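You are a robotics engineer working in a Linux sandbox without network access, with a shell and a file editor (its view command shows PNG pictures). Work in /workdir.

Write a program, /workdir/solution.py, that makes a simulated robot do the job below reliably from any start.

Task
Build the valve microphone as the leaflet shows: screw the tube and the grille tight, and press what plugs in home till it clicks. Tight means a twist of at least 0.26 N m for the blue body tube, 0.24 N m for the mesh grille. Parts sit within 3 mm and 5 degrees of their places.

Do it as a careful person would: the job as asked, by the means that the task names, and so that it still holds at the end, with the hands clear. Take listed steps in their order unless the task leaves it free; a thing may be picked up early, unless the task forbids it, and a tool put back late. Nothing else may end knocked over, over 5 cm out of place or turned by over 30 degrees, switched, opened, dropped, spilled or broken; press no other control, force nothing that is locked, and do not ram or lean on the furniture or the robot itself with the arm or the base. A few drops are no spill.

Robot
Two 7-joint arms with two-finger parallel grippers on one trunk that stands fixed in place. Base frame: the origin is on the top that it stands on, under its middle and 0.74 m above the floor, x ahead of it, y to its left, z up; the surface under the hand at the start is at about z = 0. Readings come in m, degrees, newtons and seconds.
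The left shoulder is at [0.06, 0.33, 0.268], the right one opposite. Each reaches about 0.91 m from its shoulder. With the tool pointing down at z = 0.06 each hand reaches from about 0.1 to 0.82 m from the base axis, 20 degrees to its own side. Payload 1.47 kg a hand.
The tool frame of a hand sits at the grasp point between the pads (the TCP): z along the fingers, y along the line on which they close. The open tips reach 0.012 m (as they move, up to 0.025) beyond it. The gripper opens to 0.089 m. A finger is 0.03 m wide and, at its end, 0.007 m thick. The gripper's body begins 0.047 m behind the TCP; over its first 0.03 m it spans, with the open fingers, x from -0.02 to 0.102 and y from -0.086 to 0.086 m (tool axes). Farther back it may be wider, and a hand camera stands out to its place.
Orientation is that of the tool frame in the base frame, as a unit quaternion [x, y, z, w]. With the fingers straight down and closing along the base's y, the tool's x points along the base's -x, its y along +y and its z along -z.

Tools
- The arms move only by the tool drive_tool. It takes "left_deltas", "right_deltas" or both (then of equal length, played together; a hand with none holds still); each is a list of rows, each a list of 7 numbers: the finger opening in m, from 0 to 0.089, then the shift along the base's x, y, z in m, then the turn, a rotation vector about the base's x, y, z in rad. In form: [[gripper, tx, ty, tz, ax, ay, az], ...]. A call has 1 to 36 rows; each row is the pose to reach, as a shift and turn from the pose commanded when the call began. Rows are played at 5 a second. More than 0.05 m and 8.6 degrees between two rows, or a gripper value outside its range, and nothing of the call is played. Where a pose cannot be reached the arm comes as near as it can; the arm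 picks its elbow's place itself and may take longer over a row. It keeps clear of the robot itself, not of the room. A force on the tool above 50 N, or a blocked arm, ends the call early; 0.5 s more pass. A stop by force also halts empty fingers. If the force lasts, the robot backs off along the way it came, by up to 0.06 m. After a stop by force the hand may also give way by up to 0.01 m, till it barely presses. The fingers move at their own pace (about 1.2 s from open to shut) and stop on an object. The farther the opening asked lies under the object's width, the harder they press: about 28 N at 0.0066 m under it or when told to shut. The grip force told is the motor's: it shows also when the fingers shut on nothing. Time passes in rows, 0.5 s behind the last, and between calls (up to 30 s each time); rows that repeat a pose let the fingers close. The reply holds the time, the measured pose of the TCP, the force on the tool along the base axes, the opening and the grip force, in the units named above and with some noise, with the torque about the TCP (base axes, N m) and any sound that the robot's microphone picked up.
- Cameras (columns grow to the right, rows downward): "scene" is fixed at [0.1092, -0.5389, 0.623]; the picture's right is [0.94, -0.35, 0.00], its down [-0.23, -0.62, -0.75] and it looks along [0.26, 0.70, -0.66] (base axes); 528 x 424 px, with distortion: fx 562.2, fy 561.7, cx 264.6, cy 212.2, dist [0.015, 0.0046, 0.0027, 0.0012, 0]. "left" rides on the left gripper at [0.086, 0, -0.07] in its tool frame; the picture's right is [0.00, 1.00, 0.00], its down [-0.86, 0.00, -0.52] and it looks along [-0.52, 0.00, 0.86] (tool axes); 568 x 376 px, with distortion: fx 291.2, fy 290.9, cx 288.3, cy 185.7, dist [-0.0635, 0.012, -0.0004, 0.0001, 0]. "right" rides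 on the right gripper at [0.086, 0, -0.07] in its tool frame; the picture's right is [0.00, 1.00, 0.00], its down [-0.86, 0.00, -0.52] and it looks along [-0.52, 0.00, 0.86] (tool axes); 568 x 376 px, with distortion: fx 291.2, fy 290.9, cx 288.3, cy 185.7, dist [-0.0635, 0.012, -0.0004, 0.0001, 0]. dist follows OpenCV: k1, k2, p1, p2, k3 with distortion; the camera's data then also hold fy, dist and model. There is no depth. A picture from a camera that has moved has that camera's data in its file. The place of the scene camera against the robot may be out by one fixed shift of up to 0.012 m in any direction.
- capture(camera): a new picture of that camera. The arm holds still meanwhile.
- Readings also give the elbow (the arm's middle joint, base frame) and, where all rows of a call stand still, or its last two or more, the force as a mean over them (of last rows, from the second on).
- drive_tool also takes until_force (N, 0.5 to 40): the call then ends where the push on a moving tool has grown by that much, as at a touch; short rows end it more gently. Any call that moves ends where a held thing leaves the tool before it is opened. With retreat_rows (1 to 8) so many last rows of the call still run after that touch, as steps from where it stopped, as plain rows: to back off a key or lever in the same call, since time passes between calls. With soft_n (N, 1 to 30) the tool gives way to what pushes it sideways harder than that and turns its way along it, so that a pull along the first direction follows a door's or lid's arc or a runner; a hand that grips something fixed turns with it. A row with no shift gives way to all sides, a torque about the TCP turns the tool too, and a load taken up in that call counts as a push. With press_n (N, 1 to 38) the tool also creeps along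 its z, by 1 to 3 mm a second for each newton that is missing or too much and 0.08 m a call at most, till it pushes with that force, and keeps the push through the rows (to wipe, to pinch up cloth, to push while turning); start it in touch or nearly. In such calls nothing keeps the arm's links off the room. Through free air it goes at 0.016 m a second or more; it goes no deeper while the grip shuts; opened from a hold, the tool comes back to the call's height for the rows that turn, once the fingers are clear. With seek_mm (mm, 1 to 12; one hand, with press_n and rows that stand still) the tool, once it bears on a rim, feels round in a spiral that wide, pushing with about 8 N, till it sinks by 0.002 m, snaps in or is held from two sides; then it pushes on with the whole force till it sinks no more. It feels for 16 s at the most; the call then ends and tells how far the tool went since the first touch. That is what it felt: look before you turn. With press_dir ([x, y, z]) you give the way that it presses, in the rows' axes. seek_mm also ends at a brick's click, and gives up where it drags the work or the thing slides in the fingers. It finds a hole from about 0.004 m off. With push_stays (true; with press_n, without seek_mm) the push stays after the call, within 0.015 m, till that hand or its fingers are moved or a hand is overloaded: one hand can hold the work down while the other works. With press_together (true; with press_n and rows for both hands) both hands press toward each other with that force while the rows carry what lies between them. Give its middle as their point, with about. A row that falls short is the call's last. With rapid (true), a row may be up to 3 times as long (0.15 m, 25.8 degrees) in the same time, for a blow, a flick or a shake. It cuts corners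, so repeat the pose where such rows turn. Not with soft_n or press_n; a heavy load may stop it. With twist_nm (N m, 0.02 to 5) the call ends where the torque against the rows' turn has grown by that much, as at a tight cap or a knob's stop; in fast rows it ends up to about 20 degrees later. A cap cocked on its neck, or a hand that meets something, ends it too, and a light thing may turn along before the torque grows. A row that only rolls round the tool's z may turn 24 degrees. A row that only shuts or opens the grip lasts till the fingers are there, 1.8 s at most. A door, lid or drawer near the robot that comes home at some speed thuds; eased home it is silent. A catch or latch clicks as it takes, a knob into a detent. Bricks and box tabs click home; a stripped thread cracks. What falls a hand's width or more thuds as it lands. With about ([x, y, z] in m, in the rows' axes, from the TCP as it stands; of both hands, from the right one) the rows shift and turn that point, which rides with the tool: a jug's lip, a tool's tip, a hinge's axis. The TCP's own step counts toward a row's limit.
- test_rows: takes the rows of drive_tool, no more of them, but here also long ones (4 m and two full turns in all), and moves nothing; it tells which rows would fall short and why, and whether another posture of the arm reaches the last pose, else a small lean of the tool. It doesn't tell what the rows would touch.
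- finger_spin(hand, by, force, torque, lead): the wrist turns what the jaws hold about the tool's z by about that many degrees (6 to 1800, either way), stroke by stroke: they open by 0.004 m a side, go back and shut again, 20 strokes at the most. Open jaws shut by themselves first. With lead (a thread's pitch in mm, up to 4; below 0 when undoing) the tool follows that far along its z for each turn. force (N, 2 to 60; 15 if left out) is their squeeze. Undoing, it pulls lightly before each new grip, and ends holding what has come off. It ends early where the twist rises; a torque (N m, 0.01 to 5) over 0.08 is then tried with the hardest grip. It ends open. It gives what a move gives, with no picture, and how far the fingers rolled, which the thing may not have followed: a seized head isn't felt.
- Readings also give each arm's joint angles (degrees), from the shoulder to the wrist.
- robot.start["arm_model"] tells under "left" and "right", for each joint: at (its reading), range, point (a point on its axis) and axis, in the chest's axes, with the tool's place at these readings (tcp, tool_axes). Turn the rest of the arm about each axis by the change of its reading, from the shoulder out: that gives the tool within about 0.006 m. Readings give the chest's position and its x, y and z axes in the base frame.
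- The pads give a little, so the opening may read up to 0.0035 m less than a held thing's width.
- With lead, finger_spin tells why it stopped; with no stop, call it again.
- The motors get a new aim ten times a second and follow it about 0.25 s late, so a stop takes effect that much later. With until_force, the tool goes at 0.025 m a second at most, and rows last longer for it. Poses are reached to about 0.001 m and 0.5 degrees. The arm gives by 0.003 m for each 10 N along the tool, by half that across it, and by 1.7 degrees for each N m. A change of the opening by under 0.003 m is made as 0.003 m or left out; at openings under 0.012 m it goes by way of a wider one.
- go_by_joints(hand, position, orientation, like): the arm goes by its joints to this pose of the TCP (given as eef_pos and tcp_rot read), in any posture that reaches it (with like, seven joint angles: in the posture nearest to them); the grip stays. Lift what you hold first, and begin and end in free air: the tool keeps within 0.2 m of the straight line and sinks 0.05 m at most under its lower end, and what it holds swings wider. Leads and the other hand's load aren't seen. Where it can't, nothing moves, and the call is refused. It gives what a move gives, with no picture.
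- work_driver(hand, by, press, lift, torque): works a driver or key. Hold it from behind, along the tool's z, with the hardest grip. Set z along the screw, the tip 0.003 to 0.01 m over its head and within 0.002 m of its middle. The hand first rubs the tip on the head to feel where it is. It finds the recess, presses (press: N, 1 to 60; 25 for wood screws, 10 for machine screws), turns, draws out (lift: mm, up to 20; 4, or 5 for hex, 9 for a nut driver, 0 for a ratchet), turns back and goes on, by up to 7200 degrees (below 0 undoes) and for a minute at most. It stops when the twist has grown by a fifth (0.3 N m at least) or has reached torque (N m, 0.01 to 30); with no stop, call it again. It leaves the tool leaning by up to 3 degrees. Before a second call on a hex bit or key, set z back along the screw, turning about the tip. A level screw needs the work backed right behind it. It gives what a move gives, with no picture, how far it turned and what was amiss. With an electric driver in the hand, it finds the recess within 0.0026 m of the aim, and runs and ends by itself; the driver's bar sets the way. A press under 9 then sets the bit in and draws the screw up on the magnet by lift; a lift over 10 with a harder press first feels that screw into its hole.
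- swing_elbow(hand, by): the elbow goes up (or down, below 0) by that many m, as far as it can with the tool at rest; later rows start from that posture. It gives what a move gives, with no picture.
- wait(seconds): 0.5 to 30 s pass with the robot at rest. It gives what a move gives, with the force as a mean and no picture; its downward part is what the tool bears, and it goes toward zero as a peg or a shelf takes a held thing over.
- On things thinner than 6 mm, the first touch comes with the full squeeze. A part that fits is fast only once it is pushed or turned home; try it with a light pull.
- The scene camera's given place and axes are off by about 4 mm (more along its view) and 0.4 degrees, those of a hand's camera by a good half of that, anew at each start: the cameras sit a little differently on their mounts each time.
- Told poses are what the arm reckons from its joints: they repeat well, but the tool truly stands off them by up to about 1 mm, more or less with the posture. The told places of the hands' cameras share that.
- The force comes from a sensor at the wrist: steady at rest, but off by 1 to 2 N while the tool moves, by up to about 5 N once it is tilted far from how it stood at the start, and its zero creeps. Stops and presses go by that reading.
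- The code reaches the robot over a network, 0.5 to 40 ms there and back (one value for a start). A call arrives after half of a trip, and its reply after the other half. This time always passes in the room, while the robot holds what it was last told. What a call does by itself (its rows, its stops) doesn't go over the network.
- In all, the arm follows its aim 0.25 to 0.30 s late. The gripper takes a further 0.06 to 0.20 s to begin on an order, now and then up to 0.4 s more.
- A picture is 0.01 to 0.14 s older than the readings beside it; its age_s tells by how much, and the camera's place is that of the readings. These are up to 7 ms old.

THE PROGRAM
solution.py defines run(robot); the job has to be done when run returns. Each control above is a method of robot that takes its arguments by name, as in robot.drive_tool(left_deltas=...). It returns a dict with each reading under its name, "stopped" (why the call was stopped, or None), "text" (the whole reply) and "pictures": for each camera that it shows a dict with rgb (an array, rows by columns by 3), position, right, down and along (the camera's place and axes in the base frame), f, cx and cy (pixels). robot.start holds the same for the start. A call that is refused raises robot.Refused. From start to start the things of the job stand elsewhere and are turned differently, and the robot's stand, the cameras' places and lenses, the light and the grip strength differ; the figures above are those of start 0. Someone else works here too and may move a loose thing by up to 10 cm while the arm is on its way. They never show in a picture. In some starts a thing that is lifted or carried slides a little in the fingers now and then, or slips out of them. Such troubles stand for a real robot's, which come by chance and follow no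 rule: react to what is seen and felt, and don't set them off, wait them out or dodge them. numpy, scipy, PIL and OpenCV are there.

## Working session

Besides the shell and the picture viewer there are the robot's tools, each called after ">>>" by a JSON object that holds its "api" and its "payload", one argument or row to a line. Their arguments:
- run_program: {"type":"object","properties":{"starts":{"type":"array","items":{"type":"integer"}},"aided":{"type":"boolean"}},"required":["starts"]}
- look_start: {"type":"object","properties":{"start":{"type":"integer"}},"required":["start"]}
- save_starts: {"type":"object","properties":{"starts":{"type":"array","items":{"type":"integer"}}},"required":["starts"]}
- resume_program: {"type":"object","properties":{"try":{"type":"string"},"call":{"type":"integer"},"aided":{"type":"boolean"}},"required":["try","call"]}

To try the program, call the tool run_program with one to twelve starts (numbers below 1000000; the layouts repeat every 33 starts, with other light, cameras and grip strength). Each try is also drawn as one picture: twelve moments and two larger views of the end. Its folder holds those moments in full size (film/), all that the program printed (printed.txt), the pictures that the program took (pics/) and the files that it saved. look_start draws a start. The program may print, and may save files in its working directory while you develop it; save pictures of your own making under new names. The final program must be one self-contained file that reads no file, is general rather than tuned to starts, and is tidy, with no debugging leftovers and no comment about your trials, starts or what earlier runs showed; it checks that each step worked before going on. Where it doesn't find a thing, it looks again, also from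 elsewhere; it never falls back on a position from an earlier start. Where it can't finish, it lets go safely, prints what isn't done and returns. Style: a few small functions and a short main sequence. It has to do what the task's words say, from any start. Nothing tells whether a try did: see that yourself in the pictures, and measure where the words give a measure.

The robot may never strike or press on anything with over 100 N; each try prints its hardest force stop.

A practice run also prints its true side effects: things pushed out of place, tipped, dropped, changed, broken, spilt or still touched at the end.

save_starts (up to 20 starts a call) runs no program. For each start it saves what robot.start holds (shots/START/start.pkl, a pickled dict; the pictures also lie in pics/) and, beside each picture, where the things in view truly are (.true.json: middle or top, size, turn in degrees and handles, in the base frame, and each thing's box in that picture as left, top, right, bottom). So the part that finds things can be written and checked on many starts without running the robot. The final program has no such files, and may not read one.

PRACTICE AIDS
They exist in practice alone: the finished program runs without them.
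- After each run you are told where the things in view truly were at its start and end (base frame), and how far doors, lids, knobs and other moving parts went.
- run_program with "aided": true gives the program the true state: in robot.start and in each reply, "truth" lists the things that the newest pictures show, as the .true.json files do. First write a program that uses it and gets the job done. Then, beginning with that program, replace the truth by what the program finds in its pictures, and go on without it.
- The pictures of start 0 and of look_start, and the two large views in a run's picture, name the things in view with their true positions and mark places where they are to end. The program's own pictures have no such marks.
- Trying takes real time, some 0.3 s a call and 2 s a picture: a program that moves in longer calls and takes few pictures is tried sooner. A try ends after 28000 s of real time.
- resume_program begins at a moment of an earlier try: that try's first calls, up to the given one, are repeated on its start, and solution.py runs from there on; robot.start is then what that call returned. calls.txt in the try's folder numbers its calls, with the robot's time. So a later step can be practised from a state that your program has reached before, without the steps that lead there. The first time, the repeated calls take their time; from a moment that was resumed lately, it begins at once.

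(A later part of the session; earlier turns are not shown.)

```bash
cd /workdir && cat src/60_bench.py src/80_fitting.py
```

```text
# ---------------------------------------------------------------- the work place

MAST = [bar("black", 240, 80, 0, 160), bar("black", 290, 110, 0, 900, at=(-80, 0))]
COMPUTER = [bar("black", 400, 500, 0, 480, at=(-260, -700))]
WALLS = [bar("black", 3000, 3000, 0, 900, (1310, 1840)), bar("black", 600, 2000, 760, 900, at=(700, 0))]
PARKED = np.radians([-55, 0, 0, 100, 0, 80, 0])
LEVERS = np.array([0.6, 0.6, 0.4, 0.45, 0.25, 0.25, 0.1])  # about how far each joint moves the hand, in m for each radian


class Clutter:
    """Room kept over all that isn't bare table: as high as a basket at its edge, and as high as the leaflet toward the back."""

    CORNER, CELL, COUNTS = np.array([0.0, -0.9, 0.0]), 0.01, np.array([80, 180, 40])

    def __init__(self):
        self.cells = np.moveaxis(np.indices(self.COUNTS), 0, -1)[:, :, 0] * self.CELL + self.CORNER
        self.bare = self.cells[..., 0] < 0.17
        self.update([], MAST)

    def update(self, views, shapes):
        for view in views:
            tone = cv2.blur(view.colours, (5, 5)) - WOOD
            wood = (np.abs(tone) < [0.12, 0.15, 1.0]).all(2) & (tone[..., 1] > -0.11 - 0.15 * tone[..., 2])
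            self.bare |= (wood & ~view.blind)[view.indices(self.cells)] & (norm(self.cells - view.pose[:3, 3] * [1, 1, 0], axis=2) < 0.3)
        free = self.bare | (Solid(shapes).distance(self.cells + 0.01 * UP) < 0.02)
        free = cv2.morphologyEx(np.uint8(free), cv2.MORPH_CLOSE, np.ones((5, 5)))
        self.free = cv2.morphologyEx(free, cv2.MORPH_OPEN, np.ones((5, 5))) > 0
        depth = distance_transform_edt(~self.free, (self.CELL, 3 * self.CELL))
        height = np.minimum(0.07 + 1.5 * depth, np.interp(self.cells[..., 0], (0.4, 0.49), (0.1, 0.28))) * ~self.free
        taken = np.arange(self.COUNTS[2]) * self.CELL < height[..., None]
        self.room = (distance_transform_edt(~taken) - distance_transform_edt(taken) + taken - 1) * self.CELL

    def distance(self, points):
        return self.room[tuple(np.clip((points - self.CORNER) / self.CELL + 0.5, 0, self.COUNTS - 1).astype(int).T)]


class Bench:
    """The two hands and all that is known of the table."""

    def __init__(self, robot):
        self.hands = left, right = Hand(robot, "left"), Hand(robot, "right")
        left.other, right.other = right, left
        self.places, self.fitted, self.clutter, self.surveys, self.missed = {}, {}, Clutter(), 0, []

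    def poses(self):
        return self.places | {name: self.places["base"] @ T for name, T in self.fitted.items()}

    def next_part(self):
        return next((name for name in SEATS if name not in self.fitted), None)

    def built(self):
        """The shapes of the base and of all that is fitted to it, in the base's own frame."""
        return SHAPES["base"] + shapes_of(self.fitted)

    def shapes(self, but=()):
        return shapes_of(self.poses(), but)

    def suspicion(self, name, T):
        """How much less to trust a part that seems to be deep in the clutter, where it was looked for in vain, or not where it was."""
        cluttered = self.clutter.distance(np.array([[*T[:2, 3], 0.12]]))[0] < 0
        misses = sum(part == name and norm((T - place)[:3, 3]) < 0.03 for part, place in self.missed)
        return 0.3 * cluttered + 0.15 * misses - 0.1 * (name in self.places and not has_moved(name, self.places[name], T))

    def room(self, hand, points, but=(), more=()):
        """How far each point of this hand or its arm is from the table, the things on it and the robot, as far as 0.1 m."""
        own, other = (h.arm.points[0, :2] / MM for h in (hand, hand.other))
        groups = [[rod("white", 150, 0, 330, at=own)], [rod("white", 130, 0, 330, at=other), rod("white", 260, 170, 360, at=other)],
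                  MAST, COMPUTER, WALLS, more] + [placed(SHAPES[n], T) for n, T in self.poses().items() if n not in but]
        flat = points.reshape(-1, 3)
        room = np.minimum(flat[:, 2].clip(max=0.1), self.clutter.distance(flat))
        for shapes in filter(len, groups):
            middles = np.array([s.pose[:3, 3] for s in shapes])
            reach = np.array([np.abs(s.pose[:3, :3]) @ s.half for s in shapes]) + 0.1
            near = np.arange(len(flat))
            for axis, (low, high) in enumerate(zip((middles - reach).min(0), (middles + reach).max(0))):
                near = near[np.abs(flat[near, axis] - (low + high) / 2) < (high - low) / 2]
            room[near] = np.minimum(room[near], Solid(shapes).distance(flat[near]))
        return room.reshape(points.shape[:-1])

    def effort(self, hand, poses, opening, backs=(0,), but=(), more=(), way=None, spare=0.0):
        """A cost for each pose of the tool, reached from so far back along it: for lack of room and for a strained arm."""
        joints, cost = hand.arm.solve(poses)
        cost += crowding(self.room(hand, hand.arm.balls(joints), but, more) - 0.048, 0.035)
        ways = np.stack([backed(poses, back, way) for back in backs], axis=1)
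        if backs[-1]:
            cost = np.maximum(cost, 0.7 * hand.arm.solve(ways[:, -1], joints)[1])
        millimetres = np.rint(np.broadcast_to(opening, len(poses)) / MM).astype(int)
        for size in np.unique(millimetres):
            chosen = (millimetres == size) & (cost < NEVER)
            if chosen.any():
                points, margin = cloud(size)
                cost[chosen] += crowding(self.room(hand, apply(ways[chosen], points) + 0.0015 * UP, but, more), margin + spare)
        unease = sum(5 * np.exp(-np.square(steps_to(T[None], poses) * [25, 25, 25, 2.5, 2.5, 2.5]).sum(1)) for T in hand.mishaps)
        return np.where(cost < RISKY, cost + unease, NEVER)

    def travel(self, hand, target, back=0.0, way=None):
        """Brings the tool through free air to so far behind the target, in the posture that suits the target."""
        hand.aim, goal = target, backed(target, back, way)
        if not self._in_line(hand, goal, 0.1):
            joints = hand.arm.solve(goal[None], hand.arm.solve(target[None])[0])[0][0]
            if not self.swing(hand, self._outside(hand, goal, joints)[1]) and not self._in_line(hand, goal, 0.2):
                raise Trouble(f"the {hand.side} arm finds no way")
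        if not hand.is_at(goal, 0.002):
            hand.glide(goal)
        if not hand.is_at(goal, 0.008):
            raise Trouble(f"the {hand.side} arm did not get where it should")

    def _in_line(self, hand, goal, within):
        """Whether the tool can go straight to this goal, in much the same posture, and on to its aim."""
        near, strain = hand.arm.solve(np.array([goal, hand.aim]), hand.joints)
        step = step_between(hand.pose, goal)
        room = self._tool_room(hand, np.array([nudge(hand.pose, share * step) for share in np.linspace(0, 1, 12)]))
        return (strain.max() < 120 * within and np.abs(near[0] - hand.joints).max() < 6 * within and norm(step[:3]) < within
                and room.min() > min(room[0], room[-1], 0.012) - 0.002)

    def _tool_room(self, hand, poses):
        """For each pose of the tool, the room that the gripper and its load have."""
        return self.room(hand, apply(poses, hand.outside()), more=hand.other.shapes()).min(1)

    def _outside(self, hand, pose, joints):
        """The nearest pose straight behind or above this one at which the tool has room all round, and its posture."""
        backs = np.linspace(0, 0.12, 13)
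        lines = np.array([backed(pose, back, way) for way in (None, UP) for back in backs])
        postures, strain = hand.arm.solve(lines, joints)
        room = np.where(strain < NEVER, self._tool_room(hand, lines), -1).reshape(2, -1)
        passable = np.minimum.accumulate(room, axis=1) > min(room[0, 0], 0.012) - 0.002
        best = np.where(passable, np.minimum(room, 0.022) - 0.1 * backs, -1).argmax()
        return lines[best], postures[best]

    def swing(self, hand, joints):
        """Takes the arm to this posture by a way that has room, and by another where the robot refuses that. Tells whether it got there."""
        out = self._outside(hand, hand.pose, hand.joints)[0]
        if not hand.is_at(out, 0.002):
            hand.glide(out)
        for _ in range(6):
            stops = self._route(hand, joints)
            if stops is None or all(hand.swing(stop) for stop in stops):
                return stops is not None
        return False

    def _route(self, hand, joints):
        """The postures along a short and roomy way, from a random search that begins with the way back and with ways over the top."""
        ends = np.array([hand.joints, joints])
        raised = np.tile(hand.arm.chain(ends)[0], (7, 1, 1, 1))
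        raised[..., 2, 3] = np.maximum(raised[..., 2, 3], np.c_[[0, 0.12, 0.17, 0.22, 0.27, 0.32, 0.38]])
        corners = hand.arm.solve(raised.reshape(-1, 4, 4), np.tile(ends, (7, 1)))[0].reshape(7, 2, 7)
        young = np.array([[ends[0], first, (first + last) / 2, last, ends[1]] for first, last in corners]
                         + [[ends[0], *hand.route[-2:0:-1], ends[1]]])
        routes, scores = np.zeros((0, 5, 7)), np.zeros((0, 3))
        for k, width in enumerate((0.35, 0.3, 0.2, 0.15, 0.1) * 5):
            routes, scores = np.r_[routes, young], np.r_[scores, self._weigh(hand, young)]
            order = np.argsort(scores.sum(1))
            _, risk, lack = scores[order[0]]
            if lack < (0.1 if k < 20 else 2.6) and (risk < 0.15 or k > 4):
                note("route", scores[order[0]], len(routes))
                route = hand.route = routes[order[0]]
                steps = np.abs(np.diff(route, axis=0)) / ([0.7] * 6 + [1.6])
                return [stop for a, b, step in zip(route, route[1:], steps.max(1)) if step > 0.01
                        for stop in np.linspace(a, b, int(step) + 2)[1:]]
            young = np.repeat(routes[order[:4]], 6, axis=0)
            noise = RANDOM.normal(size=(24, 3, 7)) * (RANDOM.random((24, 3, 1)) < 0.6) * (RANDOM.random((24, 1, 7)) < 0.5)
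            young[:, 1:-1] = np.clip(young[:, 1:-1] + width * noise * [1, 0.6, 0.3, 0.8, 1, 1.5, 2], *hand.arm.limits * 0.97)
        note("no route", scores[order[0]], np.degrees(ends))
        return None

    def _weigh(self, hand, routes):
        """For each route its length, a cost for passing close to things, and one for having too little room.

        Near its ends a point needs no more room than it has there."""
        marks = np.cumsum(norm(np.diff(routes, axis=1, prepend=routes[:, :1]) * LEVERS, axis=2) + 1e-9, axis=1)
        count = int(marks.max() / 0.025) + 8
        path = np.concatenate([np.transpose([np.interp(np.linspace(0, at[-1], count), at, joint) for joint in route.T])
                               for at, route in zip(marks, routes)])
        own = sparse(hand.outside(), 0.015)
        points = np.concatenate([apply(hand.arm.chain(path)[0], own), hand.arm.balls(path)], axis=1).reshape(len(routes), count, -1, 3)
        room = self.room(hand, points, more=hand.other.body())
        room[..., len(own):] -= 0.036
        needed = np.minimum(*(room[:, [end]] + 0.2 * norm(points - points[:, [end]], axis=3) for end in (0, -1)))
        risk = np.square((np.minimum(needed, 0.05) - room).max(2).clip(0) / 0.012) + 100 * hand.arm.shunned(path).reshape(len(routes), -1)
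        lack = (np.minimum(needed, 0.022) - 0.003 - room).max(2).clip(0)
        return np.c_[marks[:, -1], marks[:, -1] * risk.mean(1), 300 * lack.mean(1) + 100 * lack.max(1) + 2 * lack.any(1)]

    def park(self, hand):
        """Takes the hand out of the way, and first the other one if there is no room else."""
        def parked(h):
            return h.is_at(h.arm.chain(PARKED[None])[0][0], 0.03) or self.swing(h, PARKED)

        if not (parked(hand) or parked(hand.other) and parked(hand)):
            raise Trouble(f"the {hand.side} arm finds no way back")

    def survey(self, hand):
        """Pictures straight down on this hand's half of the table, each time with the fingers hiding something else."""
        views = []
        self.park(hand.other)
        if not hand.load:
            hand.set_grip(OPEN)
        roll = (0, -40, 40)[self.surveys % 3] * hand.sign
        for y in (0.48, 0.29, 0.1):
            self.travel(hand, frame([0.31, hand.sign * y, 0.36], [0, 0, -1], [0, 1, 0]) @ turn("z", roll) @ inv(CAMERA))
            views.append(hand.look().without(hand.carried()))
        return views

    def rise(self, hand):
        """Lifts the hand straight up till it and its load are above all that stands near them."""
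        own = np.concatenate([skin(s, 0.01) for s in hand.shapes()])
        things = np.concatenate([skin(s, 0.01) for s in self.shapes()] + [own * [1, 1, 0]])
        gap, nearest = KDTree(own[:, :2]).query(things[:, :2], 30, distance_upper_bound=0.02)
        height = (things[:, 2:] - np.r_[own[:, 2], 1][nearest]).max() + 0.015
        return height < 0 or hand.move(shift(z=min(height, 0.16)) @ hand.pose, 0.005, until_force=8)

    def vantage(self, hand, sights, wish, distances, slopes, screen, more=()):
        """Brings the camera to where it sees these points, from the direction that wish(directions) costs least.

        The shapes in screen are in the way of its sight, and those in more in the way of the hand."""
        middle, more = sights.mean(0), hand.other.body() + list(more)
        cameras = np.array([shift(*middle) @ turn("z", bearing) @ turn("x", -90 - slope) @ shift(z=-distance) @ turn("z", roll) @ turn("x", aim)
                            for bearing, slope, distance, roll, aim in product(range(0, 360, 20), slopes, distances, (0, 90, 180, 270), (0, -18))])
        poses, rays = cameras @ inv(CAMERA), middle - cameras[:, :3, 3]
        screen = Solid([s for s in screen if s.paint != "glass"])

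        def further(k):
            hidden = screen.hides(np.tile(sights, (len(k), 1)), np.repeat(cameras[k, :3, 3], len(sights), axis=0))
            return self.effort(hand, poses[k], hand.opening, (0, 0.03), more=more, spare=0.02) + 8 * hidden.reshape(len(k), -1).mean(1)

        best, cost = cheapest(10 * norm(rays, axis=1) + wish(unit(rays)) + 0.6 * poses[:, 2, 2], further)
        if best is None:
            raise Trouble(f"the {hand.side} camera finds no place to look from")
        note("vantage", hand.side, cost, cameras[best, :3, 3] - middle, screen.hides(sights, cameras[best, :3, 3]).mean())
        self.travel(hand, poses[best])


def backed(poses, back, way=None):
    """Tool poses drawn back along their own z, or else along the given way."""
    return poses @ shift(z=-back) if way is None else shift(*back * np.asarray(way)) @ poses


# ---------------------------------------------------------------- fitting parts

# Where each part's lower end comes to sit on the base, and the height at which it meets what takes it, in mm.
SEATS = {
    "transformer": (-11.3, -7.6, 77.5, 84), "capacitor": (-9.85, 9.1, 77.5, 84), "valve": (12.65, 0, 77.5, 84),
    "circuit board": (0, 0, 77.6, 84), "rubber ring": (0, 0, 62, 77.6), "tube": (0, 0, 68, 77.6),
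    "brass ring": (0, 0, 148, 164), "capsule": (0, 0, 166, 173.6), "grille": (0, 0, 154, 164),
    "post": (56.6, 0, 14.4, 35.3), "pop screen": (56.6, 0, 124.4, 139.4),
}
FALLS = {"rubber ring": 0.072}  # it is let go over the valve, which the fingers inside it can't pass
PRESSED = -0.003  # a hand that presses comes so much lower than what it holds


def seat_of(name):
    return shift(*np.array(SEATS[name][:3]) * MM)


def choose_seat(bench, hand):
    """The held part's place on the base, rolled so that the hand has most room there, or None if it has too little."""
    name = hand.load
    seats = np.array([seat_of(name) @ turn("z", roll) for roll in (ROUND if is_round(name) else (0, 180))])
    poses = tool_at(bench, hand, seats, FALLS.get(name, PRESSED))
    cost = bench.effort(hand, poses, hand.loosened(0.0035), (0, 0.01, 0.03, 0.06), way=UP, spare=0.004)
    note("seat", name, np.sort(cost)[:3])
    return seats[cost.argmin()] if cost.min() < NEVER else None


def tool_at(bench, hand, seat, height):
    """The tool's pose that holds the part so high over its seat."""
    return shift(z=height) @ bench.places["base"] @ seat @ inv(hand.held)


def height_over(bench, hand, seat):
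    return (hand.pose @ hand.held - bench.places["base"] @ seat)[2, 3]


def depth_of(name):
    """How far a part goes down after it meets what takes it."""
    return (SEATS[name][3] - SEATS[name][2]) * MM


def relate(bench, hand, own):
    """Corrects how the part sits in the hand and where the base stands for that hand, from its own view and the other hand's."""
    watch, built = hand.other.look(), bench.built()
    base, _ = refit(built, bench.places["base"], [own, watch], (2, 2, 1, 0, 0, 1.5), hand.shapes()[:8] + hand.carried())
    bare = [view.beside(built, fit(built, base, [view], (1, 1, 1, 0, 0, 1), hand.shapes()[:8] + hand.carried(), (4, 2))[0], hand.shapes()[:8])
            for view in (own, watch)]
    feel_load(hand, bare, placed(built, base))
    load = placed(SHAPES[hand.load], hand.held)
    pivot, doubt = hand.slack()

    def part(x):
        return hand.pose @ about(pivot, x[:6])

    def stand(x):
        return base @ about(shift(z=0.08), x[6:12])

    targets = []
    for view, beside in zip((own, watch), bare):
        def camera(x, view=view):
            return inv(nudge(view.pose, x[12:] * (view is watch)))
        screen = view.fingers + hand.shapes()[:8] * (view is watch)
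        targets += [(beside, load, lambda x, camera=camera: camera(x) @ part(x), screen + placed(built, base)),
                    (view, built, lambda x, camera=camera: camera(x) @ stand(x), screen + hand.carried())]
    x, found = align(targets, spans(doubt, (1.5, 1.5, 1, 0.2, 0.2, 1.5), BETWEEN_ARMS), (6, 3, 2, 2))
    note("relate", hand.load, found, x[:3] / MM, np.degrees(x[3:6]), (stand(x) - bench.places["base"])[:3, 3] / MM, np.degrees(x[9:12]), x[12:15] / MM, part(x) @ hand.held)
    if found[::2].max() < 0.25 or found[1::2].max() < 0.25:
        raise Trouble(f"the {hand.load} or the base doesn't show where it should")
    hand.held, bench.places["base"] = inv(hand.pose) @ part(x) @ hand.held, stand(x)


def present(bench, hand, seat):
    """Holds the part true just over its place, with the other hand watching from the side."""
    name = hand.load
    low = FALLS.get(name, depth_of(name)) + 0.006
    tops = [(s.pose[2, 3] + norm(s.half * s.pose[2, :3], 1)) for s in bench.built() if norm(s.pose[:2, 3] - seat[:2, 3]) < 0.03]
    high = max(max(tops) - seat[2, 3] + 0.012, low + 0.006)
    bench.park(hand.other)
    bench.travel(hand, tool_at(bench, hand, seat, low), high - low, UP)
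    own, lowered = hand.look(), placed(hand.body(), shift(z=low - high))
    foot = RANDOM.choice(surface(name)[0][surface(name)[0][:, 2] < 0.018], 16)
    bench.vantage(hand.other, apply(bench.places["base"] @ seat, foot) + (low - 0.005) * UP,
                  lambda ways: 7 * (1 - np.abs(ways @ hand.pose[:3, 1])) ** 2 - ways[:, 2], (0.14, 0.18, 0.23, 0.29), (12, 25, 40, 55),
                  bench.shapes() + lowered[:12], placed(lowered, shift(z=-0.01)))
    relate(bench, hand, own)
    hand.move(tool_at(bench, hand, seat, high), 0.005)
    hand.glide(tool_at(bench, hand, seat, low), 4)
    relate(bench, hand, hand.look())
    hand.move_exactly(tool_at(bench, hand, seat, low - 0.003))


def enter(bench, hand, seat):
    """Lowers the part into or over what takes it. Where it comes to stand on the rim, it slides round in a spiral."""
    name = hand.load
    hand.tare()
    hand.move(tool_at(bench, hand, seat, -0.002), 0.001, rest=0, until_force=3)
    hand.call("wait", seconds=0.5)
    note("entered", name, height_over(bench, hand, seat) / MM, hand.pose @ hand.held)
    inside = min(depth_of(name) - 0.0018, max(height_over(bench, hand, seat) - 0.0015, depth_of(name) - max(0.003, 0.3 * depth_of(name))))
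    angles = np.sqrt(17.5 * np.arange(60))
    steps = list(np.diff(0.08 * MM * angles * np.exp(1j * angles)))
    for count in range(90):
        if hand.clicked or height_over(bench, hand, seat) < inside:
            note("sought", name, count, len(steps), height_over(bench, hand, seat) / MM, hand.pose @ hand.held)
            return hand.ease(2)
        step = steps.pop(0) if steps and hand.push() > 1.5 else 0
        hand.slide(2.8, step.real, step.imag)
    raise Trouble(f"the {name} did not go in")


def press_home(bench, hand, seat):
    """Pushes a plug in, harder and harder, till it clicks."""
    for _ in range(60):
        if not hand.clicked and hand.push() < 32 and height_over(bench, hand, seat) > -0.005:
            hand.bear(hand.push() + 5)
    note("pressed", hand.load, hand.push(), height_over(bench, hand, seat) / MM, hand.pose @ hand.held)
    hand.ease()
    if not hand.clicked:
        raise Trouble(f"the {hand.load} did not click home")
    hand.release(0.0035)


def lay_down(bench, hand, seat):
    """Sets a part down on its shoulder or its thread."""
    for _ in range(15):
        if hand.push() < 5 and height_over(bench, hand, seat) > -0.002:
            hand.bear(hand.push() + 4)
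    note("laid", hand.load, hand.push(), height_over(bench, hand, seat) / MM, hand.pose @ hand.held)
    hand.ease()
    if height_over(bench, hand, seat) > 0.004 + 0.003 * (hand.load in THREADED):
        raise Trouble(f"the {hand.load} did not go down")
    hand.release(0.004)


def let_fall(bench, hand, seat):
    """Lets the rubber ring slide off the fingers and down over the head."""
    hand.move_exactly(tool_at(bench, hand, seat, FALLS[hand.load]))
    hand.release(0.0035)
    hand.look()
    hand.other.look()
    note("fell", "rubber ring", bench.places["base"] @ seat)


def tighten(bench, name):
    """Takes a part that stands on its thread along its axis, and screws it tight."""
    grasps = [g for g in top_grasps(name) if g.cost == 0]
    poses, opening = bench.poses()[name] @ np.array([g.pose for g in grasps]), grasps[0].width + 0.014

    def cost(hand):
        wrist = hand.arm.solve(poses)[0][:, 6] ** 2
        return bench.effort(hand, poses, opening, (0, 0.06), [name]) + 0.5 * wrist + norm((hand.pose - poses[0])[:3, 3])

    hand = min(bench.hands, key=lambda hand: cost(hand).min())
    grip = bench.fitted[name] @ grasps[cost(hand).argmin()].pose
    bench.park(hand.other)
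    hand.set_grip(opening)
    bench.travel(hand, bench.places["base"] @ grip, 0.06)
    old = bench.places["base"]
    bench.places["base"], found = refit(bench.built(), bench.places["base"], [hand.look()], (1.5, 1.5, 0.3, 0, 0, 1.5))
    note("to screw", name, found, (bench.places["base"] - old)[:3, 3] / MM, bench.poses()[name])
    if found < 0.25:
        raise Trouble(f"the {name} is not where it was")
    hand.glide(bench.places["base"] @ grip)
    hand.move_exactly(bench.places["base"] @ grip)
    for _ in range(3):
        reply = hand.call("finger_spin", hand=hand.side, by=1100, force=25, torque=0.34, lead=1.3)
        hand.grip = hand.opening
        if reply["stopped"]:
            break
    bench.rise(hand)
    hand.look()
    note("spun", name, bench.poses()[name]); note("base", bench.places["base"])
    if "rose to the torque" not in reply["text"]:
        raise Trouble(f"the {name} did not get tight")
```

```bash
cd /workdir && cat src/40_finding.py src/55_grips.py; cat t77.py
```

```text
# ---------------------------------------------------------------- finding things

RANDOM = np.random.default_rng(0)
SURE, STILL = 0.33, 0.2  # the least merit of a thing that counts as found, and as still being where it was
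TABLE = np.array([[0.10, -0.66], [0.56, 0.72]])
BOARDS = ("beige board", "purple board")
FLAT = BOARDS + ("base",)


@cache
def surface(name, glass=True):
    """Points on a thing's outside, and for each the number of the shape that it lies on."""
    shapes = [s for s in SHAPES[name] if glass or s.paint != "glass"]
    patches = [skin(s, max(0.0015, s.half.max() / 12)) for s in shapes]
    points, owner = np.concatenate(patches), np.repeat(np.arange(len(shapes)), [len(p) for p in patches])
    outside = Solid(shapes).distance(points) > -0.00005
    return points[outside], owner[outside]


@cache
def resting(name, way):
    """The pose of a thing that stands (way 0), lies (1) or stands on its head (2) with its middle over the origin."""
    T = turn("y", 90 * way)
    points = apply(T, surface(name)[0])
    return shift(*-(points.min(0) + points.max(0))[:2] / 2, -points[:, 2].min()) @ T


@cache
def probes(name, way):
    """Pairs of a point that shows on a resting thing and a point in the air beside it, and the shapes that they belong to."""
    T, (points, owner) = resting(name, way), surface(name, glass=False)
    points, shapes = apply(T, points), placed(SHAPES[name][:owner.max() + 1], T)
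    seen = ~Solid(shapes).hides(points, RANDOM.normal([0, 0, 0.4], 0.12, points.shape))
    area = np.array([max(0.0015, s.half.max() / 12) ** 2 for s in shapes]) * np.bincount(owner, seen)
    weight = seen * np.sqrt(area)[owner] / np.bincount(owner, seen).clip(1)[owner]
    on = RANDOM.choice(len(points), 90, p=weight / weight.sum())
    on[:8] = RANDOM.choice(np.flatnonzero(seen & (owner == area.argmax())), 8)
    painted = np.flatnonzero(np.array([s.paint != "wood" for s in shapes])[owner])
    around = RANDOM.uniform(points.min(0) - 0.01, points.max(0) + 0.01, (20000, 3))
    gap, nearest = KDTree(points[painted, :2]).query(around[:, :2])
    around[:, 2] = np.minimum(points[painted[nearest], 2], points[seen, 2].mean())
    beside = np.flatnonzero((np.abs(gap - 0.0065) < 0.003) & (Solid(shapes).distance(around) > 0.001))[:90]
    return apply(inv(T), np.stack([points[on], around[beside]], axis=1)), np.c_[owner[on], owner[painted[nearest[beside]]]]


def colour_match(name, way, poses, views, count=None):
    """For each pose, from -1 to 1: how much more the thing's paints show on it than beside it."""
    points, owner = (x[:count] for x in probes(name, way))
    points = apply(poses.astype(np.float32), np.float32(points).reshape(-1, 3))
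    total, seen, least = np.zeros((3,) + points.shape[:2], np.float32)
    for view in views:
        row, column = view.indices(points)
        like = np.array([view.likeness(s.paint) for s in SHAPES[name]])[owner.ravel(), row, column]
        shown = ~view.blind[row, column]
        total, seen, least = total + like * shown, seen + shown, np.maximum(least, (1 - like) * shown)
    on, beside = (total - 0.5 * seen) / np.maximum(seen, 1), least - 0.5 * (seen > 0)
    return on[:, ::2].mean(1) + beside[:, 1::2].mean(1) * (count is None or count > 2)


def guesses(name, way, views, area):
    """The few poses in this area at which a resting thing best suits the colours, found by a narrowing random search."""
    loose = name not in FLAT
    size = np.ptp(surface(name)[0], axis=0).max()
    spread = np.array([0.002 + size / 20, 0.002 + size / 20, 0.003 * loose, 0.3, 0.12 * loose, 0.12 * loose])

    def poses(x):
        T = np.tile(EYE, (len(x), 1, 1))
        T[:, :3, :3], T[:, :3, 3] = Rotation.from_euler("ZYX", x[:, 3:]).as_matrix(), x[:, :3]
        return T @ resting(name, way)

    def best(x, keep, count=None):
        merit = colour_match(name, way, poses(x), views, count) - ((x[:, 2] - 0.005 * loose) / 0.045) ** 2 - 0.3 * (x[:, 4:] ** 2).sum(1)
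        return x[np.argsort(-merit)[:keep]]

    def thinned(x, apart, keep):
        close = norm(x[:, None, :2] - x[:, :2], axis=2) < apart
        return x[np.tril(close, -1).sum(1) < keep]

    count = int(np.ptp(area, axis=0).prod() * (3e5 if loose else 3e4)) + 2000
    x = RANDOM.uniform(np.r_[area[0], 0, 0, 0, 0], np.r_[area[1], 0.009 * loose, 2 * np.pi, 0, 0], (count, 6))
    x = best(best(best(x, count // 6, 2), count // 60 + 200, 10), 300)
    for width in (1.2, 1, 1, 0.7, 0.5, 0.4, 0.25):
        x = thinned(x, 0.03, 8)[:40]
        young = np.repeat(x, 16, axis=0)
        young += width * spread * RANDOM.normal(size=young.shape)
        young[::4, 3] += RANDOM.integers(1, 4, len(young) // 4) * np.pi / 2 * (width > 0.4)
        x = best(np.r_[x, young], 300)
    return poses(thinned(x, 0.03, 1)[:3])


def board_guess(name, views):
    """The pose, roughly square to the robot, at which a board's top has most of its colour on it and least around it."""
    top, cell = next(s for s in SHAPES[name] if s.paint != "wood"), 0.004
    cells = np.moveaxis(np.mgrid[0:0.7:cell, -0.8:0.8:cell, 0.009:1], 0, -1)[:, :, 0]
    total, seen = np.zeros((2,) + cells.shape[:2])
    for view in views:
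        at = view.indices(cells)
        total, seen = total + view.likeness(top.paint)[at] * ~view.blind[at], seen + ~view.blind[at]
    window = np.moveaxis(np.mgrid[-48:49, -48:49, 0:1], 0, -1)[:, :, 0] * cell
    yaws = range(-40, 41, 2)
    beyond = np.array([(np.abs(apply(turn("z", -yaw), window)) - top.half).max(2) for yaw in yaws])
    covers = np.array([cv2.filter2D(total / seen.clip(1), -1, kernel) for kernel in 2.0 * (beyond < 0) - (beyond < 0.025)])
    k, i, j = np.unravel_index(covers.argmax(), covers.shape)
    return shift(*cells[i, j, :2]) @ turn("z", yaws[k])


def ways(name):
    return (0,) if name in FLAT or "ring" in name else (0, 1, 2) if name in ("tube", "grille") else (0, 1)


def way_of(T):
    return int(np.round(np.arccos(np.clip(T[2, 2], -1, 1)) / (np.pi / 2)))


def has_moved(name, old, new):
    """Whether a thing's middle, or a point 3 cm along its axis, is more than a few mm from where it was."""
    ends = middle_of(SHAPES[name]) + np.c_[[0, 0.03 * ("ring" not in name)]] * UP
    return norm(apply(new, ends) - apply(old, ends), axis=1).max() > 0.007


def shapes_of(poses, but=()):
    return [s for name, T in poses.items() if name not in but for s in placed(SHAPES[name], T)]


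def holder(name, known):
    """The pose of a part that stands in its holder, if it has one on a known board."""
    board, x, y = HOLDERS.get(name, (None, 0, 0))
    return known[board] @ shift(x * MM, y * MM, 0.009) if board in known else None


def settle(name, T, views, known):
    """Fits a thing that rests near T, among the known ones, to the views. Gives its pose and a merit from 0 to 1."""
    views = [v for v in views if v.shows(v.project(apply(T, middle_of(SHAPES[name])[None])), -20)[0]]
    others, stand = shapes_of(known, [name]), holder(name, known)
    if not views:
        return T, 0.0
    if name in FLAT:
        T, found = fit(SHAPES[name], T, views, (4, 4, 0.3, 0, 0, 6), tall(others))
    elif stand is not None and way_of(T) == 0 and norm((T - stand)[:3, 3]) < 0.007:
        stand, _ = fit(SHAPES[name] + placed(board_of(name, known), inv(stand)), stand, views, (1.5, 1.5, 0.5, 0, 0, 0.5), tall(others), (5, 3))
        T, found = fit(SHAPES[name], stand, views, (0.5, 0.5, 0.3, 0.7, 0.7, 3), tall(others) + board_of(name, known), (3, 2))
        return T, 1.3 * merit_of(name, T, views, found)
    else:
        T, found = fit(SHAPES[name], T, views, (3, 3, 3, 6, 6, 6), tall(others), ties=support(name, T, others))
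    return T, merit_of(name, T, views, found) * (0.8 if stand is not None and way_of(T) == 0 else 1)


def board_of(name, known):
    return placed(SHAPES[HOLDERS[name][0]], known[HOLDERS[name][0]])


def merit_of(name, T, views, found):
    """Joins the share of a thing's edges found with how well its colours match."""
    return np.sqrt(found * max(0.3 * found + 0.7 * colour_match(name, way_of(T), T[None], views)[0], 0))


def support(name, T, others):
    """A function of a thing's pose that is zero where the thing touches something on every side of its middle."""
    points = surface(name)[0]
    offsets = (points - middle_of(SHAPES[name])) @ T[:3, :3].T
    level = frame([0, 0, 0], UP, T[:3, 2] + 0.1 * T[:3, 0])[:3, :2]
    sides = np.r_[level.T, -level.T] @ offsets.T > -0.002
    solid = Solid(list(others) + [bar("wood", 4000, 4000, -50, 0)])

    def gaps(pose):
        return np.where(sides, solid.distance(apply(pose, points)), 1).min(1) / 0.0006

    return gaps


def tall(shapes):
    return [s for s in shapes if s.pose[2, 3] + s.half.max() * (s.half[2] > 0.006) > 0.025]


def either_way(name, T, views, known):
    """Like settle, for a thing that may also be there end for end or, if it is the capsule, with its stem any way."""
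    T, merit = settle(name, T, views, known)
    middle = shift(*middle_of(SHAPES[name]))
    turns = (range(45, 360, 45) if name == "capsule" else (180,)) if 2 - way_of(T) in ways(name) else ()
    others = [settle(name, T @ middle @ turn("x", degrees) @ inv(middle), views, known) for degrees in turns]
    return max([(T, merit)] + [other for other in others if other[1] > merit + 0.02], key=lambda result: result[1])


def search(name, views, known, area=TABLE, hints=(), suspicion=lambda T: 0):
    """The pose and merit of a thing that rests in its holder, in this area, where it was or at one of the hints."""
    if name in BOARDS:
        return settle(name, board_guess(name, views), views, known)
    views = [view.without(tall(shapes_of(known, [name]))) for view in views]
    results = [settle(name, T, views, known) for T in [holder(name, known)] if T is not None]
    if not results or results[0][1] < SURE:
        options = [(colour_match(name, way, T[None], views)[0] - suspicion(T), T) for way in ways(name) for T in guesses(name, way, views, area)]
        options.sort(key=lambda option: -option[0])
        poses = [T for match, T in options[:4] if match > options[0][0] - 0.25] + [known.get(name), *hints]
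        results += [either_way(name, T, views, known) for T in poses if T is not None]
    return max(results, key=lambda result: result[1] - suspicion(result[0]))


def turn_base(T, views, built):
    """The pose of the base, which stands near T and bears these shapes, from all the ways that it may be turned."""
    views = [v for v in views if v.shows(v.project(T[None, :3, 3] + 0.05 * UP), 20)[0]]
    if not views:
        return T
    plain = [s for s in built if s.round and norm(s.pose[:2, 3]) < 0.005]
    marks = [s for s in built if not s.round or norm(s.pose[:2, 3]) >= 0.005]
    T, _ = fit(plain, T, views, (4, 4, 0.3, 0, 0, 0))

    def merit(pose):
        contrast = np.concatenate([Sight(v, marks, inv(v.pose) @ pose, v.fingers + placed(plain, T), 2).contrast.max(1) for v in views])
        return (contrast ** 2 / (contrast ** 2 + 0.04)).sum() / (len(contrast) + 5)

    return fit(built, max((T @ turn("z", yaw) for yaw in range(0, 360, 4)), key=merit), views, (2, 2, 0.3, 0, 0, 3), reaches=(4, 2))[0]


# ---------------------------------------------------------------- grips

DOWN = turn("y", 180)
ROUND = tuple(range(0, 360, 15))
THREADED = ("tube", "grille")
Grasp = namedtuple("Grasp", "pose width opening cost kind")

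# How a part is held for fitting: width, rolls round its axis, and heights on it of the finger tips, best first.
TOP_GRIPS = {
    "transformer": [(13.9, ROUND, (17, 18.5, 20, 21.5))],
    "capacitor": [(10.5, ROUND, (32.5, 34))],
    "valve": [(16, ROUND, (30, 33, 36))],
    "circuit board": [(11.6, (90, 270), (73, 76))],
    "rubber ring": [(22, ROUND, (0.5, 2))],
    "tube": [(51.8, ROUND, (52, 58, 64))],
    "brass ring": [(56.4, ROUND, (0.5, 2, 3.5))],
    "capsule": [(32, (0, 180), (17, 20, 22))],
    "grille": [(53, ROUND, (22, 28, 34))],
    "post": [(13.9, (0, 180), (102, 110)), (7.8, (90, 270), (102, 110))],
    "pop screen": [(7, (90, 270), (82, 88))],
}
# How a lying part is taken across: width, rolls, heights on it up to which the fingers reach, and how far they pass its axis.
SIDE_GRIPS = {
    "transformer": [(13.9, ROUND, (15.5, 14, 17), (6, 4.5, 3))],
    "capacitor": [(10.5, ROUND, (27, 22, 17), (4.5, 3.5, 2.5))],
    "valve": [(16, ROUND, (27, 22, 32), (7, 5, 3.5))],
    "tube": [(51.8, ROUND, (46, 38, 54, 30), (14, 9, 5))],
    "grille": [(54, ROUND, (18, 24, 12), (14, 9, 5))],
}
# How a flat part is taken by the corners of slanted fingers, which serves both where it lies and for fitting it:
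# width, rolls, the height on it at which it is best held, and the height that the fingers stay above as far aside as given last.
FLAT_GRIPS = {
    "circuit board": [(22, (0, 180), 84, 79, 2.5)],
    "capsule": [(32, (0, 180), 25, 4, 30)],
    "post": [(13.9, (0, 180), 110, 85, 30), (7.8, (90, 270), 110, 85, 30)],
    "pop screen": [(81, (0, 180), 64.5, 40, 30)],
}
# How a part that lies hemmed in is taken across some axis, only to carry it out into the open: width, the height on the part and
# the slants of that axis, rolls, where on it the fingers begin, how far they lean, and how far they pass it.
LEANS, ENDWISE = (0, 15, 30, 45), (90, 270)
LOOSE_GRIPS = {
    "transformer": [(13.9, 0, (0,), ROUND, (12, 20), (0, 20), (6, 4.5)), (28.5, 14.2, ENDWISE, (0,), (-7, -15), LEANS, (6, 4))],
    "capacitor": [(10.5, 0, (0,), ROUND, (24, 34), (0, 20), (4, 3)), (42.6, 21.3, ENDWISE, (0,), (-6, -15), LEANS, (4, 2.5))],
    "valve": [(16, 0, (0,), ROUND, (28, 37), (0, 20), (7, 5)), (54, 27, ENDWISE, (0,), (-7, -15), LEANS, (6.5, 4))],
    "circuit board": [(4.8, 0, (0,), ROUND, (90,), (0,), (4, 2.8)), (30, 0, (0,), (0, 180), (15, 25, 35, 45), (0,), (2.2,))],
    "capsule": [(32, 25, (-38, -19, 19, 38, 142, 161, 199, 218), (0, 180), (-6, -15), LEANS, (5, 3)),
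                (41, 20.5, ENDWISE, (0, 180), (-6, -15), LEANS, (5, 3))],
}
WALL_WIDTHS = {"rubber ring": 6, "brass ring": 10}  # a ring that is hemmed in is taken by its wall, which flat pads find so thick


def grasp(width, gap, cost, roll, pitch, height, across=0.0, depth=0.0):
    """A grasp in a part's frame: the point of its axis at this height lies so far across the pads and behind their tips."""
    at_pads = shift(across * MM, 0, finger_tip(width * MM) - depth * MM)
    return Grasp(turn("z", roll) @ shift(z=height * MM) @ turn("y", pitch) @ DOWN @ inv(at_pads),
                 width * MM, (width + 2 * gap) * MM, cost, (width, pitch))


@cache
def top_grasps(name):
    """Grasps for fitting a part, the upright ones cheapest."""
    pitches, gaps = {0: 0, -14: 1.5, 14: 1.5, -28: 4, 28: 4}, (6, 3.5)
    if name in THREADED:
        pitches = {0: 0}
    elif name == "rubber ring":  # it would squash between the fingers, so they spread inside it
        pitches, gaps = {0: 0}, (-5,)
    return [grasp(width, gap, 0.4 * k + 0.3 * j + 0.1 * (gaps[0] - gap) + cost, roll, pitch, tip, -15 * np.sign(pitch) * ("ring" in name))
            for k, (width, rolls, tips) in enumerate(TOP_GRIPS[name])
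            for (j, tip), roll, (pitch, cost), gap in product(enumerate(tips), rolls, pitches.items(), gaps)
            ] + [g for grip in FLAT_GRIPS.get(name, ()) for g in slanted_grasps(*grip)]


def slanted_grasps(width, rolls, middle, lowest, aside):
    options = []
    for pitch, side, roll, past, gap in product(range(30, 136, 15), (-1, 1), rolls, (5, 4, 3), (6, 3.5, 2.5)):
        cosine, sine = np.cos(np.radians(pitch)), np.sin(np.radians(pitch))
        cost = 2 + abs(pitch - 50) / 30 + 0.8 * (5 - past) + 0.1 * (6 - gap) ** 2
        if pitch <= 90:
            corner, along = max(middle, lowest + sine * min((past + aside) / cosine, 30)), min(past / cosine, 15)
            options.append(grasp(width, gap, cost, roll, side * pitch, corner - along * sine, side * (15 - along), past - along * cosine))
        else:
            options.append(grasp(width, gap, cost, roll, side * pitch, middle + past * cosine / sine, -side * 15, past / sine))
    return options


@cache
def side_grasps(name):
    options = []
    for width, rolls, edges, depths in SIDE_GRIPS[name]:
        for (j, edge), (k, depth), roll, side, lean, gap in product(enumerate(edges), enumerate(depths), rolls, (-1, 1),
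                                                                    (0, -12, 12, -24, 24), (6, 3.5, 2.2)):
            slant = np.tan(np.radians(lean))
            edge -= max(slant * depth, -slant * (width / 2 + 6))
            cost = 0.25 * j + 2 * (1 - depth / depths[0]) + abs(lean) / 12 + 0.15 * (6 - gap) + 1.5 * (gap < 3)
            if (side, lean) != (1, -24):  # there the camera would be in the other hand's way
                options.append(grasp(width, gap, cost, roll, side * (90 + lean), edge, 15 * side, depth))
    return options


@cache
def loose_grasps(name):
    options = []
    for roll, tip, gap in product(ROUND * (name in WALL_WIDTHS), (0.5, 2.5), (6, 3.5)):
        g = grasp(WALL_WIDTHS[name], gap + 5 - WALL_WIDTHS[name] / 2, 6 + tip / 2 - 0.15 * gap, 0, 0, tip)
        options.append(g._replace(pose=turn("z", roll) @ shift(y=0.0228) @ g.pose, kind="loose"))
    for k, (width, height, slants, rolls, edges, leans, depths) in enumerate(LOOSE_GRIPS.get(name, ())):
        for slant, roll, side, edge, lean, depth, gap in product(slants, rolls, (-1, 1), edges, leans, depths, (6, 3.5)):
            cost, along = 5 + k + lean / 20 + 0.6 * (depths[0] - depth) + 0.15 * (6 - gap), depth / np.cos(np.radians(lean))
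            g = grasp(width, gap, cost, roll, side * (90 + lean), edge - along * np.sin(np.radians(lean)), -15 * side, along)
            if edge > -15 or not lean:
                options.append(g._replace(pose=shift(z=height * MM) @ turn("x", slant) @ g.pose, kind="loose"))
    return options


@cache
def foot_grasps(name):
    """Grasps for a part that stands on its head."""
    width = SIDE_GRIPS[name][0][0]
    return [grasp(width, 6, abs(pitch) / 25, roll, 180 + pitch, 17) for roll, pitch in product(ROUND, (0, -15, 15))]


@cache
def cloud(opening):
    """Points on the gripper, opened by so many mm, and the room that each should have."""
    shapes = gripper(min(opening * MM, OPEN))
    fineness = [(0.004, 0.003)] * 2 + [(0.008, 0.003)] * 2 + [(0.014, 0.008)] * 2 + [(0.021, 0.012)] * 6
    patches = [skin(shape, spacing) for shape, (spacing, _) in zip(shapes, fineness)]
    return np.concatenate(patches), np.repeat([margin for _, margin in fineness], [len(p) for p in patches])


def crowding(room, margin):
    """A cost for each row of clearances: nothing where all have their margin, 10 at a touch."""
    return 10 * np.square(np.maximum(1 - room / margin, 0)).reshape(len(room), -1).max(1)


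def cheapest(cost, further):
    """The index with the least cost + further(indices), and that sum. The second part is only worked out where it may matter."""
    best, least = None, NEVER
    order = np.argsort(cost)
    for chunk in np.array_split(order, len(order) // 80 + 1):
        if not len(chunk) or cost[chunk[0]] >= least:
            break
        total = cost[chunk] + further(chunk)
        if total.min() < least:
            best, least = chunk[total.argmin()], total.min()
    return best, least
from devlib import *
import json,sys,mic
def bench_for(s):
    st=pickle.load(open(f'shots/{s}/start.pkl','rb'))
    class R: start=st
    b=Bench(R); th={}
    for f in glob.glob(f'shots/{s}/pics/*.true.json'):
        th.update({t['name']:t for t in json.load(open(f))['things']})
    t=th['microphone base']; b.places['base']=shift(*t['centre'][:2])@turn('z',t['yaw']-90)
    b.clutter.bare=b.clutter.cells[...,0]<0.47; b.clutter.update([],b.shapes())
    return b,t
if __name__=='__main__':
  for s in range(33):
    b,t=bench_for(s); out=[]
    for name in SEATS:
        f=[min(fitting_costs(b,h,name).values()) for h in b.hands]
        if min(f)>2: out.append(f'{name} {f[0]:.0f}/{f[1]:.0f}')
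        b.fitted[name]=seat_of(name)
    print(s,t['centre'][:2],t['yaw'],'r=%.0f'%(1000*norm(b.places['base'][:2,3]-b.hands[0].arm.points[0,:2])),'; '.join(out),flush=True)
```

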